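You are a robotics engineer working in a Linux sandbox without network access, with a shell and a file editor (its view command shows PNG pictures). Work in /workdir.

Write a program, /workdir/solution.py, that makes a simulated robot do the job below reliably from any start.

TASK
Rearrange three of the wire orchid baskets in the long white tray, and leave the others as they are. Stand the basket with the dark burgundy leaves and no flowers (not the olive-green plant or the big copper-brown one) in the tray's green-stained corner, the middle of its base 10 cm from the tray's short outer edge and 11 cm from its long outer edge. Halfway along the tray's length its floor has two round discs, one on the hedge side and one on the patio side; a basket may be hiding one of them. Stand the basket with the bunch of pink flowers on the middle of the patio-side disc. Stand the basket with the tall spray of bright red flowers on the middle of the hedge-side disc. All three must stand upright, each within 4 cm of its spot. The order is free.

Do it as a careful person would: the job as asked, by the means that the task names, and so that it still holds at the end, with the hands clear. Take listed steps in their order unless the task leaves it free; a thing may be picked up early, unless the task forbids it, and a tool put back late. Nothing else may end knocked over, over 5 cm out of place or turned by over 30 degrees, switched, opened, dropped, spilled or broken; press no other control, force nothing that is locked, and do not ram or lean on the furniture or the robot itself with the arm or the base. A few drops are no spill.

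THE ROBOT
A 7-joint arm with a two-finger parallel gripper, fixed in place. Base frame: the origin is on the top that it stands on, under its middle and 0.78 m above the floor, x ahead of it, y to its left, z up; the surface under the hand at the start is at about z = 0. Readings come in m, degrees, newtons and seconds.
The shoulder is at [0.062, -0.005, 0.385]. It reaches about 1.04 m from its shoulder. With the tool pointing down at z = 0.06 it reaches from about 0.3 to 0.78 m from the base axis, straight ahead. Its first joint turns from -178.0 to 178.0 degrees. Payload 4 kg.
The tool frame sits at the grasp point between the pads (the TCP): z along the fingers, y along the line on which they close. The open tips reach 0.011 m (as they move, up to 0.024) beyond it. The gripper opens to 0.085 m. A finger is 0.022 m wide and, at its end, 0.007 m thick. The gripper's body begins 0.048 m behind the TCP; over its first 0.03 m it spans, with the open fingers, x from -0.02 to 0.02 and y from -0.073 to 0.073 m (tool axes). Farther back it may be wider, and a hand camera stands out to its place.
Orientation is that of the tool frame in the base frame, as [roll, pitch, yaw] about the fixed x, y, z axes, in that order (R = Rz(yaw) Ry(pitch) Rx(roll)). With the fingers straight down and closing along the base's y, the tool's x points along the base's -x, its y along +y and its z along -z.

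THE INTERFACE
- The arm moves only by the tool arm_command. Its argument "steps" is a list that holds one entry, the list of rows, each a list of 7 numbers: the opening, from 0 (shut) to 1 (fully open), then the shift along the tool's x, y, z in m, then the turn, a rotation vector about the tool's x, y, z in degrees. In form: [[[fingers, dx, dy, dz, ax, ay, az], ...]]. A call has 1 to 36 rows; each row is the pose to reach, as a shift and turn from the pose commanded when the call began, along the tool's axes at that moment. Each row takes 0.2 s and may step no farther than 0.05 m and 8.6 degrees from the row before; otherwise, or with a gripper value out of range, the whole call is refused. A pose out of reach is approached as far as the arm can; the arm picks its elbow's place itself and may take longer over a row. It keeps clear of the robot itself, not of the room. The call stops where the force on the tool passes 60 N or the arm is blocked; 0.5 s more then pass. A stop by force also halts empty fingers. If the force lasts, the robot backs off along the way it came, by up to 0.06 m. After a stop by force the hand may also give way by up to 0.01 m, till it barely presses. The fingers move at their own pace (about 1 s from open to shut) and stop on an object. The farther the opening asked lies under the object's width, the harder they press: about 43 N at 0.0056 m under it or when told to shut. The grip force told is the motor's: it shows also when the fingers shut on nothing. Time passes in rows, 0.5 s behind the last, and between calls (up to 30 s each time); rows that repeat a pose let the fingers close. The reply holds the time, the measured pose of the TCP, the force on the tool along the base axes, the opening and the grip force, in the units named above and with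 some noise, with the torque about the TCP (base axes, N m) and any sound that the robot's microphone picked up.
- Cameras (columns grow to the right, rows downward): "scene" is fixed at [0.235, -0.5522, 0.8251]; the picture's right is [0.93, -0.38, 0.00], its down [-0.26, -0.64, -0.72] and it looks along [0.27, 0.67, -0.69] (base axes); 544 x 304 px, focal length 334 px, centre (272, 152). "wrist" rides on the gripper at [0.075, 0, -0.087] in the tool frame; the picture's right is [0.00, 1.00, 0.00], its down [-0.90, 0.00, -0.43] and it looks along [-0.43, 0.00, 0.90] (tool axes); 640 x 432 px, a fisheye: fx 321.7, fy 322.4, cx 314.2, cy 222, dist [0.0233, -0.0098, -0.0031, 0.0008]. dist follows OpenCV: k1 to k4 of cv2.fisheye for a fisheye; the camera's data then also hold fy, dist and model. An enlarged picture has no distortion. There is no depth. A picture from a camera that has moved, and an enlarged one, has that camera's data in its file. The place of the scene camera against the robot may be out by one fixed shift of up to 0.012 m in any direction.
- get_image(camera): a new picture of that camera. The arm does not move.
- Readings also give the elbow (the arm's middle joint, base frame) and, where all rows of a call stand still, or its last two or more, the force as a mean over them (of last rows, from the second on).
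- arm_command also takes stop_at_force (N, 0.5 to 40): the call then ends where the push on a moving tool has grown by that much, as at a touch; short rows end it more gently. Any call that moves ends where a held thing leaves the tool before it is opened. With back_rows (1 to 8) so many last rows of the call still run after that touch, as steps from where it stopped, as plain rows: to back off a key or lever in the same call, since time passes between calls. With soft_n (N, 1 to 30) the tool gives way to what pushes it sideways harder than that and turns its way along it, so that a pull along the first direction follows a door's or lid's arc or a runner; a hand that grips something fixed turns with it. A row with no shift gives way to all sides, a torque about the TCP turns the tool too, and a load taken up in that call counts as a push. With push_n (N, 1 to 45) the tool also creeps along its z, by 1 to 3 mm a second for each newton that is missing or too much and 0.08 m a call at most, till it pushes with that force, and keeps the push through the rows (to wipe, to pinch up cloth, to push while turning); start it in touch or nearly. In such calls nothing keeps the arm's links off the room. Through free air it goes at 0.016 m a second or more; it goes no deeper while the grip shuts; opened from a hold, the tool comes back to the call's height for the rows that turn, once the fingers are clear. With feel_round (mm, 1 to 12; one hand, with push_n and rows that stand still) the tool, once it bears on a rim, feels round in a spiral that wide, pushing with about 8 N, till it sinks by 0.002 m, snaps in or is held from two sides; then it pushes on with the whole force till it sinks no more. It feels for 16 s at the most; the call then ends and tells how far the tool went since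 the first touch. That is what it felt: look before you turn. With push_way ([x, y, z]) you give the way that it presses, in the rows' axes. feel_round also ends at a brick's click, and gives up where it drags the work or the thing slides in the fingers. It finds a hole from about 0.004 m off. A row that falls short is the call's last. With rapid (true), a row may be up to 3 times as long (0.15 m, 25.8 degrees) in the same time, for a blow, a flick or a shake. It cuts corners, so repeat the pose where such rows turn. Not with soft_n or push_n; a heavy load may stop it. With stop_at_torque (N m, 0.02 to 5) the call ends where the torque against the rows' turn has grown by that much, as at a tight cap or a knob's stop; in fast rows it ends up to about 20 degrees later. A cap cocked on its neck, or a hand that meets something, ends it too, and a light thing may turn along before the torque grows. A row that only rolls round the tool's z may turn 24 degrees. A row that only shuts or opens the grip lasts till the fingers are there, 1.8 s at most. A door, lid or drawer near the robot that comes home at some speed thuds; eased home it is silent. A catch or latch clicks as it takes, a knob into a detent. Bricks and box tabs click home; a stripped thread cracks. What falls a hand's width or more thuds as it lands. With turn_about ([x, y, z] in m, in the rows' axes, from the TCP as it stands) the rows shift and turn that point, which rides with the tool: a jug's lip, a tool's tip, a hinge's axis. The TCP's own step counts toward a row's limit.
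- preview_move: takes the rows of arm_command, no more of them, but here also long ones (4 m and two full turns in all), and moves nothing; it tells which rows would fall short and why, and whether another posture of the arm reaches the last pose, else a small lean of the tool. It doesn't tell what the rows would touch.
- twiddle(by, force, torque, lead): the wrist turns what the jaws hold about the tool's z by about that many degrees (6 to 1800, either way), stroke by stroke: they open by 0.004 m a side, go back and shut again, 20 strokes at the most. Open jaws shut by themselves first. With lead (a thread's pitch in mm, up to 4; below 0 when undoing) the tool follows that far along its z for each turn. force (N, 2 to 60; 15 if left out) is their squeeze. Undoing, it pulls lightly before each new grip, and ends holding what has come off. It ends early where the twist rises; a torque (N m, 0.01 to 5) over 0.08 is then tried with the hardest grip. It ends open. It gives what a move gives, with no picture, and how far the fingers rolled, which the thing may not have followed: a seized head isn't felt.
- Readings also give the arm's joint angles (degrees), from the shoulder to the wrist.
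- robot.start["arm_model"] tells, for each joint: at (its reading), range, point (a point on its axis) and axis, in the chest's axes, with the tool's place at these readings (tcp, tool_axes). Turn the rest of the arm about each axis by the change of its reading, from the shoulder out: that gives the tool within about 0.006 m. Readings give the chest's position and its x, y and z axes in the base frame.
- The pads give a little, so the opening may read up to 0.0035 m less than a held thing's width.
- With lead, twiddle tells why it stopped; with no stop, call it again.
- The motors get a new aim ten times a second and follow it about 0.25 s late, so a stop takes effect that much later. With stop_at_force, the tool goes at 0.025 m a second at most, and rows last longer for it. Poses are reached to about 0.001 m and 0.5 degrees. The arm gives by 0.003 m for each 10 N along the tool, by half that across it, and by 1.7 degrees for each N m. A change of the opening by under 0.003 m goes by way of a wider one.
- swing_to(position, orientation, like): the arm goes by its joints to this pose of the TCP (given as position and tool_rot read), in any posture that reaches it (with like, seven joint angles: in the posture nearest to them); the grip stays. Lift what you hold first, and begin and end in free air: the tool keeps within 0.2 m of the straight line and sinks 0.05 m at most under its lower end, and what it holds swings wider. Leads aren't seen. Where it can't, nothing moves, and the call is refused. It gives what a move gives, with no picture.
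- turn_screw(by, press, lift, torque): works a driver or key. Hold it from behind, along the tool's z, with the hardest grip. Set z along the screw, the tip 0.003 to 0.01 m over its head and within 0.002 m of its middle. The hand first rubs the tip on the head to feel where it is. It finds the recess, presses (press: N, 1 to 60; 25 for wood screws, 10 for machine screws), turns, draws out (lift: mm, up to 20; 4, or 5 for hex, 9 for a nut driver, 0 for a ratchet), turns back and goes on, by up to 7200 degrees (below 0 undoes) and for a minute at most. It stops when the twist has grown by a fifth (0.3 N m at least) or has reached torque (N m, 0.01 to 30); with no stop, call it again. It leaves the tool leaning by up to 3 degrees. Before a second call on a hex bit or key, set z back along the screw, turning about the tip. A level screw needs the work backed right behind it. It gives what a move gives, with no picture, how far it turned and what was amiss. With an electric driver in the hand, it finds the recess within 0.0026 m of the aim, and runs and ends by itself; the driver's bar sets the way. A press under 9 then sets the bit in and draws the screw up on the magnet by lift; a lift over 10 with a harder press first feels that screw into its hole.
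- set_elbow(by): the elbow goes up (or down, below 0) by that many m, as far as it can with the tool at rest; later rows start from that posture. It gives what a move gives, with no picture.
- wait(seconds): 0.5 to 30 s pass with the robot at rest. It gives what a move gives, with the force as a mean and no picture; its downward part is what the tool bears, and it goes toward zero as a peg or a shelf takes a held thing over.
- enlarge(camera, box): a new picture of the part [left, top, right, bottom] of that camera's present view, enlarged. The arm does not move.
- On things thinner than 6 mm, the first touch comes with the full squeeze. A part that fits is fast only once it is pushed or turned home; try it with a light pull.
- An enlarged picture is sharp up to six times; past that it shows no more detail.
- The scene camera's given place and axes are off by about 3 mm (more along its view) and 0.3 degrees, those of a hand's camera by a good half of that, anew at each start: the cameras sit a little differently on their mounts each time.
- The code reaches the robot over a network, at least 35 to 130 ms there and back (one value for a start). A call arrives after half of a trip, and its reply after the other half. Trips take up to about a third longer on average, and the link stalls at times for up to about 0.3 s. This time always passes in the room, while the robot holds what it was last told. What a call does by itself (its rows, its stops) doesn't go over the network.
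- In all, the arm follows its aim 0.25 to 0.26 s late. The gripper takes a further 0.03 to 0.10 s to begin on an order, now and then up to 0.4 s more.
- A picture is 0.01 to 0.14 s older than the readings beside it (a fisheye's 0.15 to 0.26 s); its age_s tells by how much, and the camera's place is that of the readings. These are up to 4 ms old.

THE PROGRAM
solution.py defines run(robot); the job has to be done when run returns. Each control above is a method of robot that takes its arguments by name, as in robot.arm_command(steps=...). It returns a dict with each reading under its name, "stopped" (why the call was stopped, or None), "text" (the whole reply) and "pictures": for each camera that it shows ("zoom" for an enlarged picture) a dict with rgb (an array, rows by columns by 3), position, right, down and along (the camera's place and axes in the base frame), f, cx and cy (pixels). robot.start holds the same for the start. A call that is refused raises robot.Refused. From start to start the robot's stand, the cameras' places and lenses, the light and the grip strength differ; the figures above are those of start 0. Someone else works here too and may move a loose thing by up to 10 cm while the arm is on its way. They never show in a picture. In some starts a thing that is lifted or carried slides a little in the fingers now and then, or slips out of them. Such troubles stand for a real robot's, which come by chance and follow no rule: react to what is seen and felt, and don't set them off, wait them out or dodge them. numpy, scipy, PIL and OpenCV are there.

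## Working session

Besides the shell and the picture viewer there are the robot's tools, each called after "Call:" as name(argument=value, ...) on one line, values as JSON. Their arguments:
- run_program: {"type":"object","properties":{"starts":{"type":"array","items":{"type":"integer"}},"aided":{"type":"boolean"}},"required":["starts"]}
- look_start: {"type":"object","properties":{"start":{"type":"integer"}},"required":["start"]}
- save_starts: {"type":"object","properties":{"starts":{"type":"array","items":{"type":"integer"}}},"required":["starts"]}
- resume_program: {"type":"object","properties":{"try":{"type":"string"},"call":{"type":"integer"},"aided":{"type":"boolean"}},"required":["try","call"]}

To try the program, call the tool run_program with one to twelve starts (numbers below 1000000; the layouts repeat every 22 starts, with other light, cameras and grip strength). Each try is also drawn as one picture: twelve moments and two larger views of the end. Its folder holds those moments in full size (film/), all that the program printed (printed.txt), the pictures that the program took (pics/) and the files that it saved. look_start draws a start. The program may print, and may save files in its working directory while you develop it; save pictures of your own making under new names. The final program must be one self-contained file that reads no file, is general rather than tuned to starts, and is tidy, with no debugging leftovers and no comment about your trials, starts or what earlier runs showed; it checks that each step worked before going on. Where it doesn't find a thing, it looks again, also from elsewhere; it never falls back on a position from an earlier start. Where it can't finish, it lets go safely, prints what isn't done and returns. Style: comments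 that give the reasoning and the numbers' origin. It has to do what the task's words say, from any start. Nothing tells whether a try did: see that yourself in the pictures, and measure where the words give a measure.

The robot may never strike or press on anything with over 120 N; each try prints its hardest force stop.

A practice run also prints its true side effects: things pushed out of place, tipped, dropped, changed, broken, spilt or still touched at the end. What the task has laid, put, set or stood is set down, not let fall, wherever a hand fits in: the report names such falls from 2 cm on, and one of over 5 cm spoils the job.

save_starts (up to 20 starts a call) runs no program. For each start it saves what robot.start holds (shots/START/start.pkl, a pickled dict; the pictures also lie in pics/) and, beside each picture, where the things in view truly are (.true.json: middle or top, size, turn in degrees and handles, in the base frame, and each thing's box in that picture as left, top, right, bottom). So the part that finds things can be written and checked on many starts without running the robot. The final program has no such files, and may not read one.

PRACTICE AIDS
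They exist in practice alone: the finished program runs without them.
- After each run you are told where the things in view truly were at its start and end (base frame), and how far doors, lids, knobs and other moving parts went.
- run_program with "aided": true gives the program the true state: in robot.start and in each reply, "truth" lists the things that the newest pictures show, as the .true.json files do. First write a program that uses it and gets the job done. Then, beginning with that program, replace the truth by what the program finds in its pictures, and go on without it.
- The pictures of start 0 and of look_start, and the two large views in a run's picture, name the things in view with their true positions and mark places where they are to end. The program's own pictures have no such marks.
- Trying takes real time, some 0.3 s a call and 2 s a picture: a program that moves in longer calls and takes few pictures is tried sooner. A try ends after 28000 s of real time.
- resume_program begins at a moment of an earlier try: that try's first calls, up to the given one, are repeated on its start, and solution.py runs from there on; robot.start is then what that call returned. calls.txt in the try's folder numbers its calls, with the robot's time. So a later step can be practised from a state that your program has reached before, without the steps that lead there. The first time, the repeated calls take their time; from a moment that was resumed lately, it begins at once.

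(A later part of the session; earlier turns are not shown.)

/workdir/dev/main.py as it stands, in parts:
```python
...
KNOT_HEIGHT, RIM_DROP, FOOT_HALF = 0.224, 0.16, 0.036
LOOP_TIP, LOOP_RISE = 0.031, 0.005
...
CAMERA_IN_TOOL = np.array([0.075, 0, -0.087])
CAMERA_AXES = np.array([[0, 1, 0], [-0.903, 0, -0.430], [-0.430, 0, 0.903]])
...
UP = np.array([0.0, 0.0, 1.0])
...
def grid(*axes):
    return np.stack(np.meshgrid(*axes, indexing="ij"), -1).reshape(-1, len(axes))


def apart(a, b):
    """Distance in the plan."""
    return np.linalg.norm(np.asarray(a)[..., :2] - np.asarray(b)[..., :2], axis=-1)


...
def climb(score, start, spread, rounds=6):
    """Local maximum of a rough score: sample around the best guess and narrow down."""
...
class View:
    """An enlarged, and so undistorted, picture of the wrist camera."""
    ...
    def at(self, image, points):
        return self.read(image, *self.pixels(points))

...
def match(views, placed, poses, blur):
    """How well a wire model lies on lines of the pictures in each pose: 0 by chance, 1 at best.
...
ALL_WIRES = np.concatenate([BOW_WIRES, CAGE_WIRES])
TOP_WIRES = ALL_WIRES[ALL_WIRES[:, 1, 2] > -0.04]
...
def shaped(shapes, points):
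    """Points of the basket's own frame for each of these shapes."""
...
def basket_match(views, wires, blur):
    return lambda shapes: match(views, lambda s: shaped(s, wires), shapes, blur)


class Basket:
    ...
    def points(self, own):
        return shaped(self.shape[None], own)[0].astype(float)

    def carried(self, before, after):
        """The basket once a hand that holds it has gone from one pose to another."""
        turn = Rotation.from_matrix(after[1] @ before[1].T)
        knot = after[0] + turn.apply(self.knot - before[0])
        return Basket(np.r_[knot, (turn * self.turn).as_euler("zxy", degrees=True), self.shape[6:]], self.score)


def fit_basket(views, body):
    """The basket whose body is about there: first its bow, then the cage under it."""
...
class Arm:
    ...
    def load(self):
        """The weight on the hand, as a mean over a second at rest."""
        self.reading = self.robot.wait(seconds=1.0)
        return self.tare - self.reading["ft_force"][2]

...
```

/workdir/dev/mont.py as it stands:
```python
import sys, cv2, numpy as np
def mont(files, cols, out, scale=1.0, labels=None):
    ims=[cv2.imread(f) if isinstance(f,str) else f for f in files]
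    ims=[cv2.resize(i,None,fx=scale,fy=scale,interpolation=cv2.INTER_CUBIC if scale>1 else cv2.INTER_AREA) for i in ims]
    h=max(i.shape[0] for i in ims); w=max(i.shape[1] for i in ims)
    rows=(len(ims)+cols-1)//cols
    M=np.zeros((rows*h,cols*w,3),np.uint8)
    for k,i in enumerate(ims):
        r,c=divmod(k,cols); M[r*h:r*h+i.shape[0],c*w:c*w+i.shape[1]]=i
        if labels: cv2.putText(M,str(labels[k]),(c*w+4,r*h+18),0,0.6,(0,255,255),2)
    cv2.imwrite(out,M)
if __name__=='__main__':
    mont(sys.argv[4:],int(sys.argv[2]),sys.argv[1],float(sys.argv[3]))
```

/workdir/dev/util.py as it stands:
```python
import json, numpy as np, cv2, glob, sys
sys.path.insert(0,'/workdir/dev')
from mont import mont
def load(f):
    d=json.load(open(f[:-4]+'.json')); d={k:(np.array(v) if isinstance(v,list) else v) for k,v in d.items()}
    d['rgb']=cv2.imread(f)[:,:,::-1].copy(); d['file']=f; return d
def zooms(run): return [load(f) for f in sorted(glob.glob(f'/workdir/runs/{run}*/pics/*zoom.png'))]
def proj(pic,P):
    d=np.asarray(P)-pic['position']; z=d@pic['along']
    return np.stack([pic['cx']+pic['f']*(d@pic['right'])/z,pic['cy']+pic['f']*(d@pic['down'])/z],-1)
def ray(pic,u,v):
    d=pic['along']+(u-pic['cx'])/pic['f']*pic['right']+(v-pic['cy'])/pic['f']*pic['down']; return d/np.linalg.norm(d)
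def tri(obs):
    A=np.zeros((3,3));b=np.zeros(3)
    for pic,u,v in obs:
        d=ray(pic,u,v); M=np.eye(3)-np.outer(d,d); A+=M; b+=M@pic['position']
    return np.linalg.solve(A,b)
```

```bash
cd /workdir; cat > dev/t_hold.py <<'EOF'
import sys,re,pickle,glob
sys.path.insert(0,'/workdir/dev')
from util import load
from main import *
np.set_printoptions(suppress=True,linewidth=200,precision=1)
def episodes(run):
    L=pickle.load(open(run+'/log.pkl','rb')); files=sorted(glob.glob(run+'/pics/*zoom.png')); idx={e['n']:k for k,e in enumerate(L)}
    last=0;w=0.085;eps=[];ref=None
    for line in open(run+'/out.txt'):
        m=re.match(r'  #(\d+)',line)
        if m:
            last=int(m[1]); m=re.search(r' w([\d.]+)',line); w=float(m[1]) if m else w; continue
        if line.startswith('confirm'): ref=(idx[last+1],w,line)
        if line.startswith('fit_basket'): lastidx=idx.get(last+1)
        if line.startswith('pick_up'): eps.append(dict(ref=ref,pick=line,watch=[],insp=lastidx,name=re.search(r'true (\w+)',ref[2])[1]))
        if line.startswith('watch'): eps[-1]['watch'].append((idx[last+1],w))
    return L,files,eps
def view(files,k,w):
    p=load(files[k]); v=View(p,w); A=np.array([p[k] for k in('right','down','along')]).T@CAMERA_AXES
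    A=Rotation.from_matrix(A).as_matrix(); return v,(p['position']-A@CAMERA_IN_TOOL,A)
f=lambda v,k=1000:'('+','.join('%.0f'%(x*k) for x in v)+')'
if __name__=='__main__':
  L,files,eps=episodes('/workdir/runs/016_start14')
  for e in eps:
    tr=lambda k:[t for n,t in L[k]['T'].items() if n.startswith(e['name'])][0]
    k=e['insp']; basket=fit_basket([view(files,j,0.085)[0] for j in(k-2,k-1,k)],np.array(tr(k)['centre']))
    v,pose=view(files,*e['ref'][:2]); t=tr(e['ref'][0])
    shape,s=climb(basket_match([v],ALL_WIRES,0.0014),basket.shape,[0.002,0.002,0.002,2,0,0,0.002,0.002,0])
    shape,s=climb(basket_match([v],ALL_WIRES,0.001),shape,[0.001,0.001,0.001,1,0,0,0.002,0.002,0])
    seen=Basket(shape,s)
    print(e['name'],e['pick'].strip(),'3view dK',f(basket.knot-t['handles'][0]),'foot',f(basket.foot[:2]-t['centre'][:2]),'seen dK',f(seen.knot-t['handles'][0]),'%.2f'%s)
    K0=np.array(t['handles'][0]); opp='opp1' in e['pick']
    for k,w in e['watch']:
        v,now=view(files,k,w); t=tr(k)
        exp=seen.carried(pose,now); A=now[1]; y=A[:,1]; fw=np.cross(y,UP)*-1
        fw=np.cross(UP,y)
        pinch=exp.knot+LOOP_RISE*UP+(0 if opp else 1)*(-0.022)*np.sign(fw@A[:,0]+fw@A[:,2])*fw
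        def slipped(b,P):
            R=Rotation.from_rotvec(P[:,1:2]*y+P[:,2:3]*fw+P[:,3:4]*UP,degrees=True)
            knot=pinch+R.apply(b.knot-pinch)-P[:,:1]*UP+P[:,4:5]*y+P[:,5:6]*fw
            return np.c_[knot,(R*b.turn).as_euler('zxy',degrees=True),np.tile(b.shape[6:],(len(P),1))]
        fits=[]
        pen=lambda P:0.01*((P[:,4]/0.003)**2+(P[:,5]/0.0015)**2+(P[:,3]/5)**2)
        for sl in (0,0.007,0.014):
            P,_=climb(lambda P:basket_match([v],ALL_WIRES,0.002)(slipped(exp,P))-pen(P),[sl,0,0,0,0,0],[0.003,4,4,1,0.001,0.0005],5)
            fits.append(climb(lambda P:basket_match([v],ALL_WIRES,0.0012)(slipped(exp,P))-pen(P),P,[0.001,1,1,1,0.001,0.0005],5))
        P,s=max(fits,key=lambda x:x[1])
        b=Basket(slipped(basket.carried(pose,now),P[None])[0],s)
        trueK=now[0]+now[1]@pose[1].T@(K0-pose[0])
        cen=b.foot+b.turn.apply(UP*0.13)
        print('   slide %.0f swing %.0f roll %.0f yaw %.0f y%.0f f%.0f s%.2f'%(P[0]*1000,P[1],P[2],P[3],P[4]*1000,P[5]*1000,s),'lean %.0f'%b.lean,'| true dK',f(t['handles'][0]-trueK),'tilt',t['tilt'],'| err K',f(b.knot-t['handles'][0]),'cen',f(cen-t['centre']),'low %.0f'%(1000*(b.lowest-t['foot_top_z'][0])))
EOF
python dev/t_hold.py
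```

```text
burg pick_up heading394 tilt10 opp1 w64.7 [0.5s] 3view dK (-1,-1,2) foot (1,0) seen dK (1,-0,-1) 0.64
   slide -4 swing -3 roll -1 yaw 0 y1 f1 s0.62 lean 3 | true dK (0,-1,-1) tilt 0 | err K (-0,-0,7) cen (-2,-3,7) low 3
   slide 3 swing -4 roll -2 yaw -2 y1 f-0 s0.62 lean 4 | true dK (-0,-1,-3) tilt 0 | err K (-0,-1,2) cen (-2,-6,2) low -0
   slide 3 swing -3 roll -2 yaw -1 y1 f-0 s0.59 lean 3 | true dK (-0,-1,-3) tilt 0 | err K (-0,-1,2) cen (-2,-6,2) low -1
   slide 3 swing -2 roll -1 yaw -2 y1 f-1 s0.57 lean 3 | true dK (-1,-1,-3) tilt 0 | err K (0,-0,2) cen (-1,-4,2) low -1
burg pick_up heading370 tilt10 opp1 w62.9 [0.5s] 3view dK (0,-1,1) foot (0,-0) seen dK (0,-1,-0) 0.63
   slide 1 swing -1 roll -1 yaw 0 y2 f-0 s0.69 lean 1 | true dK (1,-3,-1) tilt 0 | err K (0,-0,1) cen (-1,-1,1) low -0
   slide 1 swing -4 roll -1 yaw 0 y2 f0 s0.64 lean 3 | true dK (0,-2,-1) tilt 0 | err K (0,-0,1) cen (-5,-1,1) low -2
   slide -1 swing -0 roll -1 yaw 0 y2 f-0 s0.67 lean 1 | true dK (0,-2,-1) tilt 0 | err K (0,-1,3) cen (0,-1,3) low 2
   slide 2 swing -3 roll -2 yaw -0 y3 f0 s0.61 lean 3 | true dK (-0,-2,-3) tilt 0 | err K (1,-1,2) cen (-3,-3,2) low 0
   slide 2 swing -4 roll -2 yaw -2 y2 f-1 s0.58 lean 4 | true dK (-1,-2,-4) tilt 1 | err K (1,-1,3) cen (-6,-4,2) low -1
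rose pick_up heading363 tilt15 opp1 w61.9 [0.4s] 3view dK (1,-2,-1) foot (1,-1) seen dK (0,-2,2) 0.61
   slide -1 swing 0 roll -0 yaw -1 y-1 f0 s0.63 lean 0 | true dK (-0,0,-1) tilt 0 | err K (1,-1,1) cen (1,-0,0) low -0
rose pick_up heading332 tilt25 opp1 w61.3 [0.5s] 3view dK (-1,-1,2) foot (1,-1) seen dK (-2,-1,-4) 0.56
   slide 5 swing -2 roll -3 yaw 5 y-1 f-0 s0.59 lean 4 | true dK (1,1,-1) tilt 0 | err K (-1,-2,-2) cen (-6,-4,-2) low -5
   slide 4 swing -2 roll -3 yaw 4 y-1 f0 s0.57 lean 2 | true dK (0,1,-2) tilt 2 | err K (-0,-2,-0) cen (-5,-3,-1) low -1
   slide 6 swing -3 roll -3 yaw 4 y-1 f0 s0.60 lean 1 | true dK (0,1,-1) tilt 3 | err K (-0,-1,-3) cen (-6,-3,-3) low -0
   slide 6 swing -2 roll -3 yaw 4 y-1 f-0 s0.58 lean 1 | true dK (0,1,-1) tilt 4 | err K (-0,-1,-3) cen (-5,-3,-3) low -0
rose pick_up heading334 tilt10 opp1 w61.4 [0.4s] 3view dK (0,-1,2) foot (1,1) seen dK (0,-1,0) 0.70
   slide -1 swing -1 roll -0 yaw -0 y-0 f0 s0.71 lean 0 | true dK (0,-1,-0) tilt 0 | err K (0,-0,3) cen (1,1,3) low 3
   slide -1 swing -0 roll -0 yaw -0 y-0 f0 s0.71 lean 0 | true dK (-0,-1,-1) tilt 0 | err K (1,0,4) cen (1,2,3) low 2
   slide -0 swing -1 roll -0 yaw -0 y-0 f0 s0.70 lean 1 | true dK (0,-1,-0) tilt 1 | err K (0,-0,2) cen (1,2,2) low 2
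red pick_up heading53 tilt50 opp0 w45.4 [0.5s] 3view dK (-0,-1,0) foot (1,-0) seen dK (1,-0,-3) 0.52
   slide 8 swing 1 roll 7 yaw 1 y3 f1 s0.51 lean 7 | true dK (-1,-0,-1) tilt 1 | err K (3,-1,-7) cen (-4,7,-4) low -7
   slide 9 swing 14 roll -3 yaw -1 y-0 f-0 s0.58 lean 16 | true dK (-1,-1,-2) tilt 3 | err K (2,-1,-2) cen (23,19,1) low -3
   slide 11 swing 14 roll -3 yaw -1 y1 f0 s0.54 lean 19 | true dK (-0,0,-2) tilt 5 | err K (1,-2,-4) cen (24,20,2) low -3
   slide 12 swing 13 roll -3 yaw -0 y1 f-0 s0.55 lean 18 | true dK (-2,-1,-3) tilt 7 | err K (3,-1,-4) cen (24,24,2) low 0
   slide 11 swing 13 roll -3 yaw -0 y1 f-0 s0.55 lean 18 | true dK (-1,-1,-4) tilt 7 | err K (2,-1,-3) cen (24,24,2) low 1
rose pick_up heading17 tilt10 opp0 w43.8 [0.5s] 3view dK (0,-2,2) foot (1,-0) seen dK (1,-2,0) 0.51
   slide -1 swing 0 roll 0 yaw -1 y-0 f0 s0.49 lean 0 | true dK (1,-1,-0) tilt 0 | err K (-0,-1,3) cen (1,-0,3) low 2
   slide -1 swing -0 roll 1 yaw -0 y0 f0 s0.48 lean 5 | true dK (0,-1,-1) tilt 4 | err K (0,-2,4) cen (1,0,3) low 4
red pick_up heading44 tilt10 opp0 w45.5 [0.5s] 3view dK (-0,-1,0) foot (1,0) seen dK (1,-1,2) 0.52
   slide 3 swing -2 roll 0 yaw -2 y1 f-1 s0.42 lean 2 | true dK (-5,-5,-18) tilt 0 | err K (5,2,15) cen (3,2,15) low 14
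red pick_up heading42 tilt15 opp0 w46.2 [0.4s] 3view dK (0,-1,0) foot (0,2) seen dK (0,-3,-1) 0.49
   slide 2 swing -3 roll 2 yaw -0 y2 f-0 s0.46 lean 4 | true dK (1,-1,-2) tilt 2 | err K (-0,-1,-2) cen (-4,4,-1) low -3
   slide -1 swing -17 roll 3 yaw 0 y2 f-0 s0.52 lean 13 | true dK (1,-1,-2) tilt 7 | err K (-2,-2,-3) cen (-22,-7,-2) low -3
   slide -3 swing -18 roll 3 yaw 0 y1 f0 s0.54 lean 16 | true dK (1,-2,-3) tilt 8 | err K (-3,-1,-1) cen (-23,-9,-0) low -0
red pick_up heading28 tilt10 opp0 w46.6 [0.5s] 3view dK (0,-2,-0) foot (1,-0) seen dK (-0,-3,-1) 0.51
   slide 1 swing -5 roll -7 yaw -2 y3 f-0 s0.42 lean 8 | true dK (2,-5,-0) tilt 7 | err K (-0,-1,-3) cen (3,-2,-4) low -3
   slide 1 swing -5 roll -7 yaw -2 y3 f-0 s0.43 lean 9 | true dK (2,-5,-1) tilt 8 | err K (-0,-1,-3) cen (4,-2,-4) low -1
   slide -1 swing -4 roll -7 yaw -1 y2 f-1 s0.37 lean 12 | true dK (3,-5,-0) tilt 12 | err K (-2,-0,-0) cen (4,0,-1) low 3
red pick_up heading32 tilt10 opp0 w46.3 [0.4s] 3view dK (0,-0,-0) foot (-0,1) seen dK (0,-2,-3) 0.52
   slide -2 swing -1 roll -5 yaw -1 y0 f-0 s0.49 lean 5 | true dK (0,-2,1) tilt 4 | err K (0,1,0) cen (-1,-0,-1) low -1
   slide -2 swing -2 roll -5 yaw -1 y1 f-0 s0.48 lean 12 | true dK (1,-1,0) tilt 11 | err K (-0,0,0) cen (-0,1,-0) low 3
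   slide -2 swing -2 roll -5 yaw -1 y1 f-0 s0.47 lean 12 | true dK (1,-2,1) tilt 11 | err K (0,0,-0) cen (0,1,-1) low 2
red pick_up heading54 tilt10 opp1 w64.4 [0.5s] 3view dK (0,-1,-0) foot (1,1) seen dK (0,-1,-1) 0.59
   slide 1 swing -4 roll 2 yaw -0 y3 f-0 s0.56 lean 4 | true dK (3,-2,-0) tilt 0 | err K (-1,-1,-1) cen (-5,-2,-2) low -5
   slide -1 swing -1 roll -0 yaw 0 y3 f-0 s0.57 lean 1 | true dK (3,-2,-1) tilt 1 | err K (-0,-1,1) cen (1,-1,1) low 0
```

```bash
cd /workdir; cat > dev/t_hold2.py <<'EOF'
from t_hold import *
import time
L,files,eps=episodes('/workdir/runs/016_start14')
PLANT=grid(*[np.arange(-0.048,0.049,0.002)]*2,[-RIM_DROP]); PLANT=PLANT[apart(PLANT,[0,0])<0.048]
for e in eps:
    tr=lambda k:[t for n,t in L[k]['T'].items() if n.startswith(e['name'])][0]
    k=e['insp']; basket=fit_basket([view(files,j,0.085)[0] for j in(k-2,k-1,k)],np.array(tr(k)['centre']))
    v0,pose=view(files,*e['ref'][:2]); t=tr(e['ref'][0])
    def placed(d): return basket.shape+np.c_[d[:,:2],0*d[:,0],d[:,2],np.zeros((len(d),5))]
    d,s=climb(lambda d:basket_match([v0],TOP_WIRES,0.001)(placed(d)),[0,0,0],[0.002,0.002,2])
    seen=Basket(placed(d[None])[0],s)
    ref,ok=v0.at(v0.rgb,seen.points(PLANT)); ref=np.log(ref[ok]+0.1); ref-=ref.mean(0); pts=PLANT[ok]
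    print(e['name'],e['pick'].strip(),'3view dK',f(basket.knot-t['handles'][0]),'foot',f(basket.foot[:2]-t['centre'][:2]),'seen dK',f(seen.knot-t['handles'][0]),'%.2f'%s,'ok %.2f'%ok.mean())
    K0=np.array(t['handles'][0]); opp='opp1' in e['pick']
    for k,w in e['watch']:
        t0=time.time()
        v,now=view(files,k,w); t=tr(k)
        exp=seen.carried(pose,now); A=now[1]; y=A[:,1]
        fw=np.cross(UP,y)
        pinch=exp.knot+LOOP_RISE*UP+(0 if opp else 1)*(-0.022)*np.sign(fw@A[:,0]+fw@A[:,2])*fw
        def slipped(b,P):
            R=Rotation.from_rotvec(P[:,1:2]*y+P[:,2:3]*fw+P[:,3:4]*UP,degrees=True)
            knot=pinch+R.apply(b.knot-pinch)-P[:,:1]*UP+P[:,4:5]*y
            return np.c_[knot,(R*b.turn).as_euler('zxy',degrees=True),np.tile(b.shape[6:],(len(P),1))]
        img=np.log(v.rgb+0.1)
        def like(S):
            c,sn=v.at(img,shaped(S,pts)); n=np.maximum(sn.sum(1),1)[:,None,None]; sn=sn[...,None]
            c=(c-(c*sn).sum(1,keepdims=True)/n)*sn; r=(ref-(ref*sn).sum(1,keepdims=True)/n)*sn
            return (c*r).sum((1,2))/np.sqrt((c*c).sum((1,2))*(r*r).sum((1,2))+1e-6)
        def score(P,blur):
            S=slipped(exp,P); return basket_match([v],TOP_WIRES,blur)(S)+like(S)
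        G=grid([0,0.005,0.01,0.015],np.arange(-12,12.1,1.5),np.arange(-9,9.1,1.5),[0],[0])
        P=G[np.argmax(score(G,0.002))]
        P,s=climb(lambda P:score(P,0.0012),P,[0.003,1,1,1,0.001])
        b=Basket(slipped(exp,P[None])[0],s)
        trueK=now[0]+now[1]@pose[1].T@(K0-pose[0])
        cen=b.foot+b.turn.apply(UP*0.13)
        print('   slide %.0f swing %.0f roll %.0f yaw %.0f y%.0f s%.2f like%.2f'%(P[0]*1000,P[1],P[2],P[3],P[4]*1000,s,like(b.shape[None])[0]),'lean %.0f'%b.lean,'| true dK',f(t['handles'][0]-trueK),'tilt',t['tilt'],'| err K',f(b.knot-t['handles'][0]),'cen',f(cen-t['centre']),'low %.0f'%(1000*(b.lowest-t['foot_top_z'][0])),'%.1fs'%(time.time()-t0))
EOF
python dev/t_hold2.py
```

```text
burg pick_up heading394 tilt10 opp1 w64.7 [0.5s] 3view dK (-1,-1,2) foot (1,0) seen dK (2,1,2) 0.76 ok 1.00
   slide -4 swing 0 roll 0 yaw 0 y1 s1.67 like0.93 lean 0 | true dK (0,-1,-1) tilt 0 | err K (2,1,7) cen (4,1,7) low 6 1.1s
   slide 2 swing -0 roll -1 yaw -4 y0 s1.42 like0.71 lean 1 | true dK (-0,-1,-3) tilt 0 | err K (3,1,3) cen (5,-0,3) low 2 1.0s
   slide 2 swing -0 roll -1 yaw -4 y0 s1.37 like0.69 lean 1 | true dK (-0,-1,-3) tilt 0 | err K (3,1,3) cen (4,-1,3) low 2 1.1s
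   slide 2 swing -1 roll -1 yaw -4 y0 s1.40 like0.68 lean 2 | true dK (-1,-1,-3) tilt 0 | err K (3,1,3) cen (5,-2,3) low 0 1.0s
burg pick_up heading370 tilt10 opp1 w62.9 [0.5s] 3view dK (0,-1,1) foot (0,-0) seen dK (1,-1,1) 0.76 ok 1.00
   slide 1 swing -0 roll -1 yaw -0 y2 s1.64 like0.91 lean 0 | true dK (1,-3,-1) tilt 0 | err K (1,-0,1) cen (1,-0,1) low -0 1.1s
   slide 0 swing -0 roll -1 yaw 0 y2 s1.62 like0.88 lean 1 | true dK (0,-2,-1) tilt 0 | err K (1,-1,1) cen (1,-0,1) low 1 1.0s
   slide -1 swing -0 roll -1 yaw -0 y2 s1.59 like0.87 lean 1 | true dK (0,-2,-1) tilt 0 | err K (1,-1,2) cen (1,-0,2) low 2 1.0s
   slide 2 swing -0 roll -1 yaw -2 y2 s1.42 like0.71 lean 1 | true dK (-0,-2,-3) tilt 0 | err K (1,-1,2) cen (1,-2,2) low 1 1.0s
   slide 1 swing -0 roll -2 yaw -2 y2 s1.37 like0.68 lean 2 | true dK (-1,-2,-4) tilt 1 | err K (2,-1,4) cen (1,-2,3) low 1 1.0s
rose pick_up heading363 tilt15 opp1 w61.9 [0.4s] 3view dK (1,-2,-1) foot (1,-1) seen dK (-1,-1,-1) 0.68 ok 1.00
   slide -0 swing 0 roll -0 yaw -0 y-1 s1.61 like0.94 lean 0 | true dK (-0,0,-1) tilt 0 | err K (-1,-1,1) cen (-1,0,-0) low -0 1.0s
rose pick_up heading332 tilt25 opp1 w61.3 [0.5s] 3view dK (-1,-1,2) foot (1,-1) seen dK (0,-1,2) 0.67 ok 1.00
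   slide 2 swing -0 roll -0 yaw -0 y-1 s1.61 like0.93 lean 0 | true dK (1,1,-1) tilt 0 | err K (-0,-2,1) cen (1,-0,1) low 0 1.0s
   slide 2 swing -0 roll -0 yaw -0 y-1 s1.60 like0.92 lean 2 | true dK (0,1,-2) tilt 2 | err K (0,-2,2) cen (2,0,1) low 1 1.0s
   slide 3 swing -0 roll -0 yaw -0 y-1 s1.58 like0.90 lean 3 | true dK (0,1,-1) tilt 3 | err K (-0,-1,0) cen (1,0,1) low 1 1.0s
   slide 3 swing -0 roll -0 yaw -0 y-1 s1.57 like0.89 lean 4 | true dK (0,1,-1) tilt 4 | err K (0,-1,0) cen (1,-0,1) low 1 1.3s
rose pick_up heading334 tilt10 opp1 w61.4 [0.4s] 3view dK (0,-1,2) foot (1,1) seen dK (1,-1,2) 0.80 ok 1.00
   slide -1 swing -0 roll 0 yaw 0 y-0 s1.76 like0.98 lean 0 | true dK (0,-1,-0) tilt 0 | err K (1,-0,3) cen (2,1,3) low 3 1.1s
   slide -1 swing -0 roll 0 yaw 0 y0 s1.77 like0.97 lean 0 | true dK (-0,-1,-1) tilt 0 | err K (1,-0,3) cen (2,2,2) low 2 1.2s
   slide -1 swing -0 roll 0 yaw 0 y-0 s1.76 like0.97 lean 1 | true dK (0,-1,-0) tilt 1 | err K (1,-0,3) cen (2,2,3) low 3 1.2s
red pick_up heading53 tilt50 opp0 w45.4 [0.5s] 3view dK (-0,-1,0) foot (1,-0) seen dK (1,-1,0) 0.62 ok 1.00
   slide 2 swing -0 roll 0 yaw 0 y-0 s1.51 like0.94 lean 0 | true dK (-1,-0,-1) tilt 1 | err K (1,-0,-1) cen (3,1,-1) low -1 1.1s
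   slide 2 swing -1 roll 0 yaw 1 y-0 s1.34 like0.81 lean 2 | true dK (-1,-1,-2) tilt 3 | err K (1,0,-0) cen (3,3,-1) low 0 1.0s
   slide 2 swing -2 roll -0 yaw 1 y0 s1.27 like0.76 lean 5 | true dK (-0,0,-2) tilt 5 | err K (1,-1,-0) cen (3,3,-0) low 0 1.0s
   slide 3 swing -5 roll -2 yaw 1 y-1 s1.26 like0.68 lean 6 | true dK (-2,-1,-3) tilt 7 | err K (1,-0,-2) cen (2,3,-2) low 1 1.0s
   slide 3 swing -6 roll -2 yaw 1 y-1 s1.20 like0.64 lean 7 | true dK (-1,-1,-4) tilt 7 | err K (1,-0,-1) cen (3,2,-2) low 0 1.0s
rose pick_up heading17 tilt10 opp0 w43.8 [0.5s] 3view dK (0,-2,2) foot (1,-0) seen dK (2,-1,2) 0.54 ok 1.00
   slide -0 swing -0 roll 0 yaw -0 y0 s1.53 like0.97 lean 0 | true dK (1,-1,-0) tilt 0 | err K (1,-1,3) cen (2,-0,3) low 1 1.0s
   slide -0 swing -1 roll 0 yaw -0 y0 s1.48 like0.91 lean 4 | true dK (0,-1,-1) tilt 4 | err K (1,-1,3) cen (1,0,3) low 4 1.0s
red pick_up heading44 tilt10 opp0 w45.5 [0.5s] 3view dK (-0,-1,0) foot (1,0) seen dK (1,-1,0) 0.64 ok 1.00
   slide -2 swing -2 roll -0 yaw -1 y2 s1.34 like0.81 lean 2 | true dK (-5,-5,-18) tilt 0 | err K (7,2,19) cen (5,2,19) low 17 1.1s
red pick_up heading42 tilt15 opp0 w46.2 [0.4s] 3view dK (0,-1,0) foot (0,2) seen dK (1,-1,0) 0.63 ok 1.00
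   slide 3 swing -2 roll -0 yaw -1 y0 s1.32 like0.78 lean 2 | true dK (1,-1,-2) tilt 2 | err K (-0,-1,-2) cen (0,2,-2) low -2 1.1s
   slide 4 swing -4 roll -0 yaw -2 y1 s1.29 like0.75 lean 7 | true dK (1,-1,-2) tilt 7 | err K (0,-2,-3) cen (-0,3,-4) low -2 1.0s
   slide 3 swing -4 roll -0 yaw -2 y0 s1.29 like0.72 lean 8 | true dK (1,-2,-3) tilt 8 | err K (-0,-1,-1) cen (1,3,-3) low 0 1.1s
red pick_up heading28 tilt10 opp0 w46.6 [0.5s] 3view dK (0,-2,-0) foot (1,-0) seen dK (0,-2,-0) 0.65 ok 1.00
   slide -0 swing -5 roll -6 yaw -2 y4 s1.31 like0.72 lean 7 | true dK (2,-5,-0) tilt 7 | err K (0,-2,-1) cen (2,-1,-2) low -0 1.1s
   slide -0 swing -5 roll -6 yaw -2 y3 s1.30 like0.71 lean 8 | true dK (2,-5,-1) tilt 8 | err K (0,-2,-1) cen (3,-0,-2) low 1 1.0s
   slide 0 swing -5 roll -6 yaw -2 y4 s1.23 like0.69 lean 12 | true dK (3,-5,-0) tilt 12 | err K (-0,-2,-2) cen (3,-0,-3) low 1 1.0s
red pick_up heading32 tilt10 opp0 w46.3 [0.4s] 3view dK (0,-0,-0) foot (-0,1) seen dK (1,-2,-0) 0.66 ok 1.00
   slide -1 swing -0 roll -4 yaw -1 y0 s1.52 like0.88 lean 4 | true dK (0,-2,1) tilt 4 | err K (1,-1,-1) cen (-0,-1,-1) low -1 1.1s
   slide -2 swing -2 roll -4 yaw -1 y-0 s1.51 like0.87 lean 11 | true dK (1,-1,0) tilt 11 | err K (-0,-2,1) cen (-1,-0,0) low 4 1.1s
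   slide -2 swing -2 roll -4 yaw -1 y-0 s1.51 like0.87 lean 11 | true dK (1,-2,1) tilt 11 | err K (0,-1,0) cen (0,-0,-0) low 3 1.2s
red pick_up heading54 tilt10 opp1 w64.4 [0.5s] 3view dK (0,-1,-0) foot (1,1) seen dK (1,-1,-0) 0.79 ok 1.00
   slide -1 swing -0 roll -1 yaw -0 y3 s1.59 like0.83 lean 1 | true dK (3,-2,-0) tilt 0 | err K (1,-0,1) cen (5,1,1) low -0 1.1s
   slide -0 swing 0 roll -1 yaw 0 y3 s1.57 like0.79 lean 2 | true dK (3,-2,-1) tilt 1 | err K (1,-1,1) cen (5,1,1) low -0 1.0s
```

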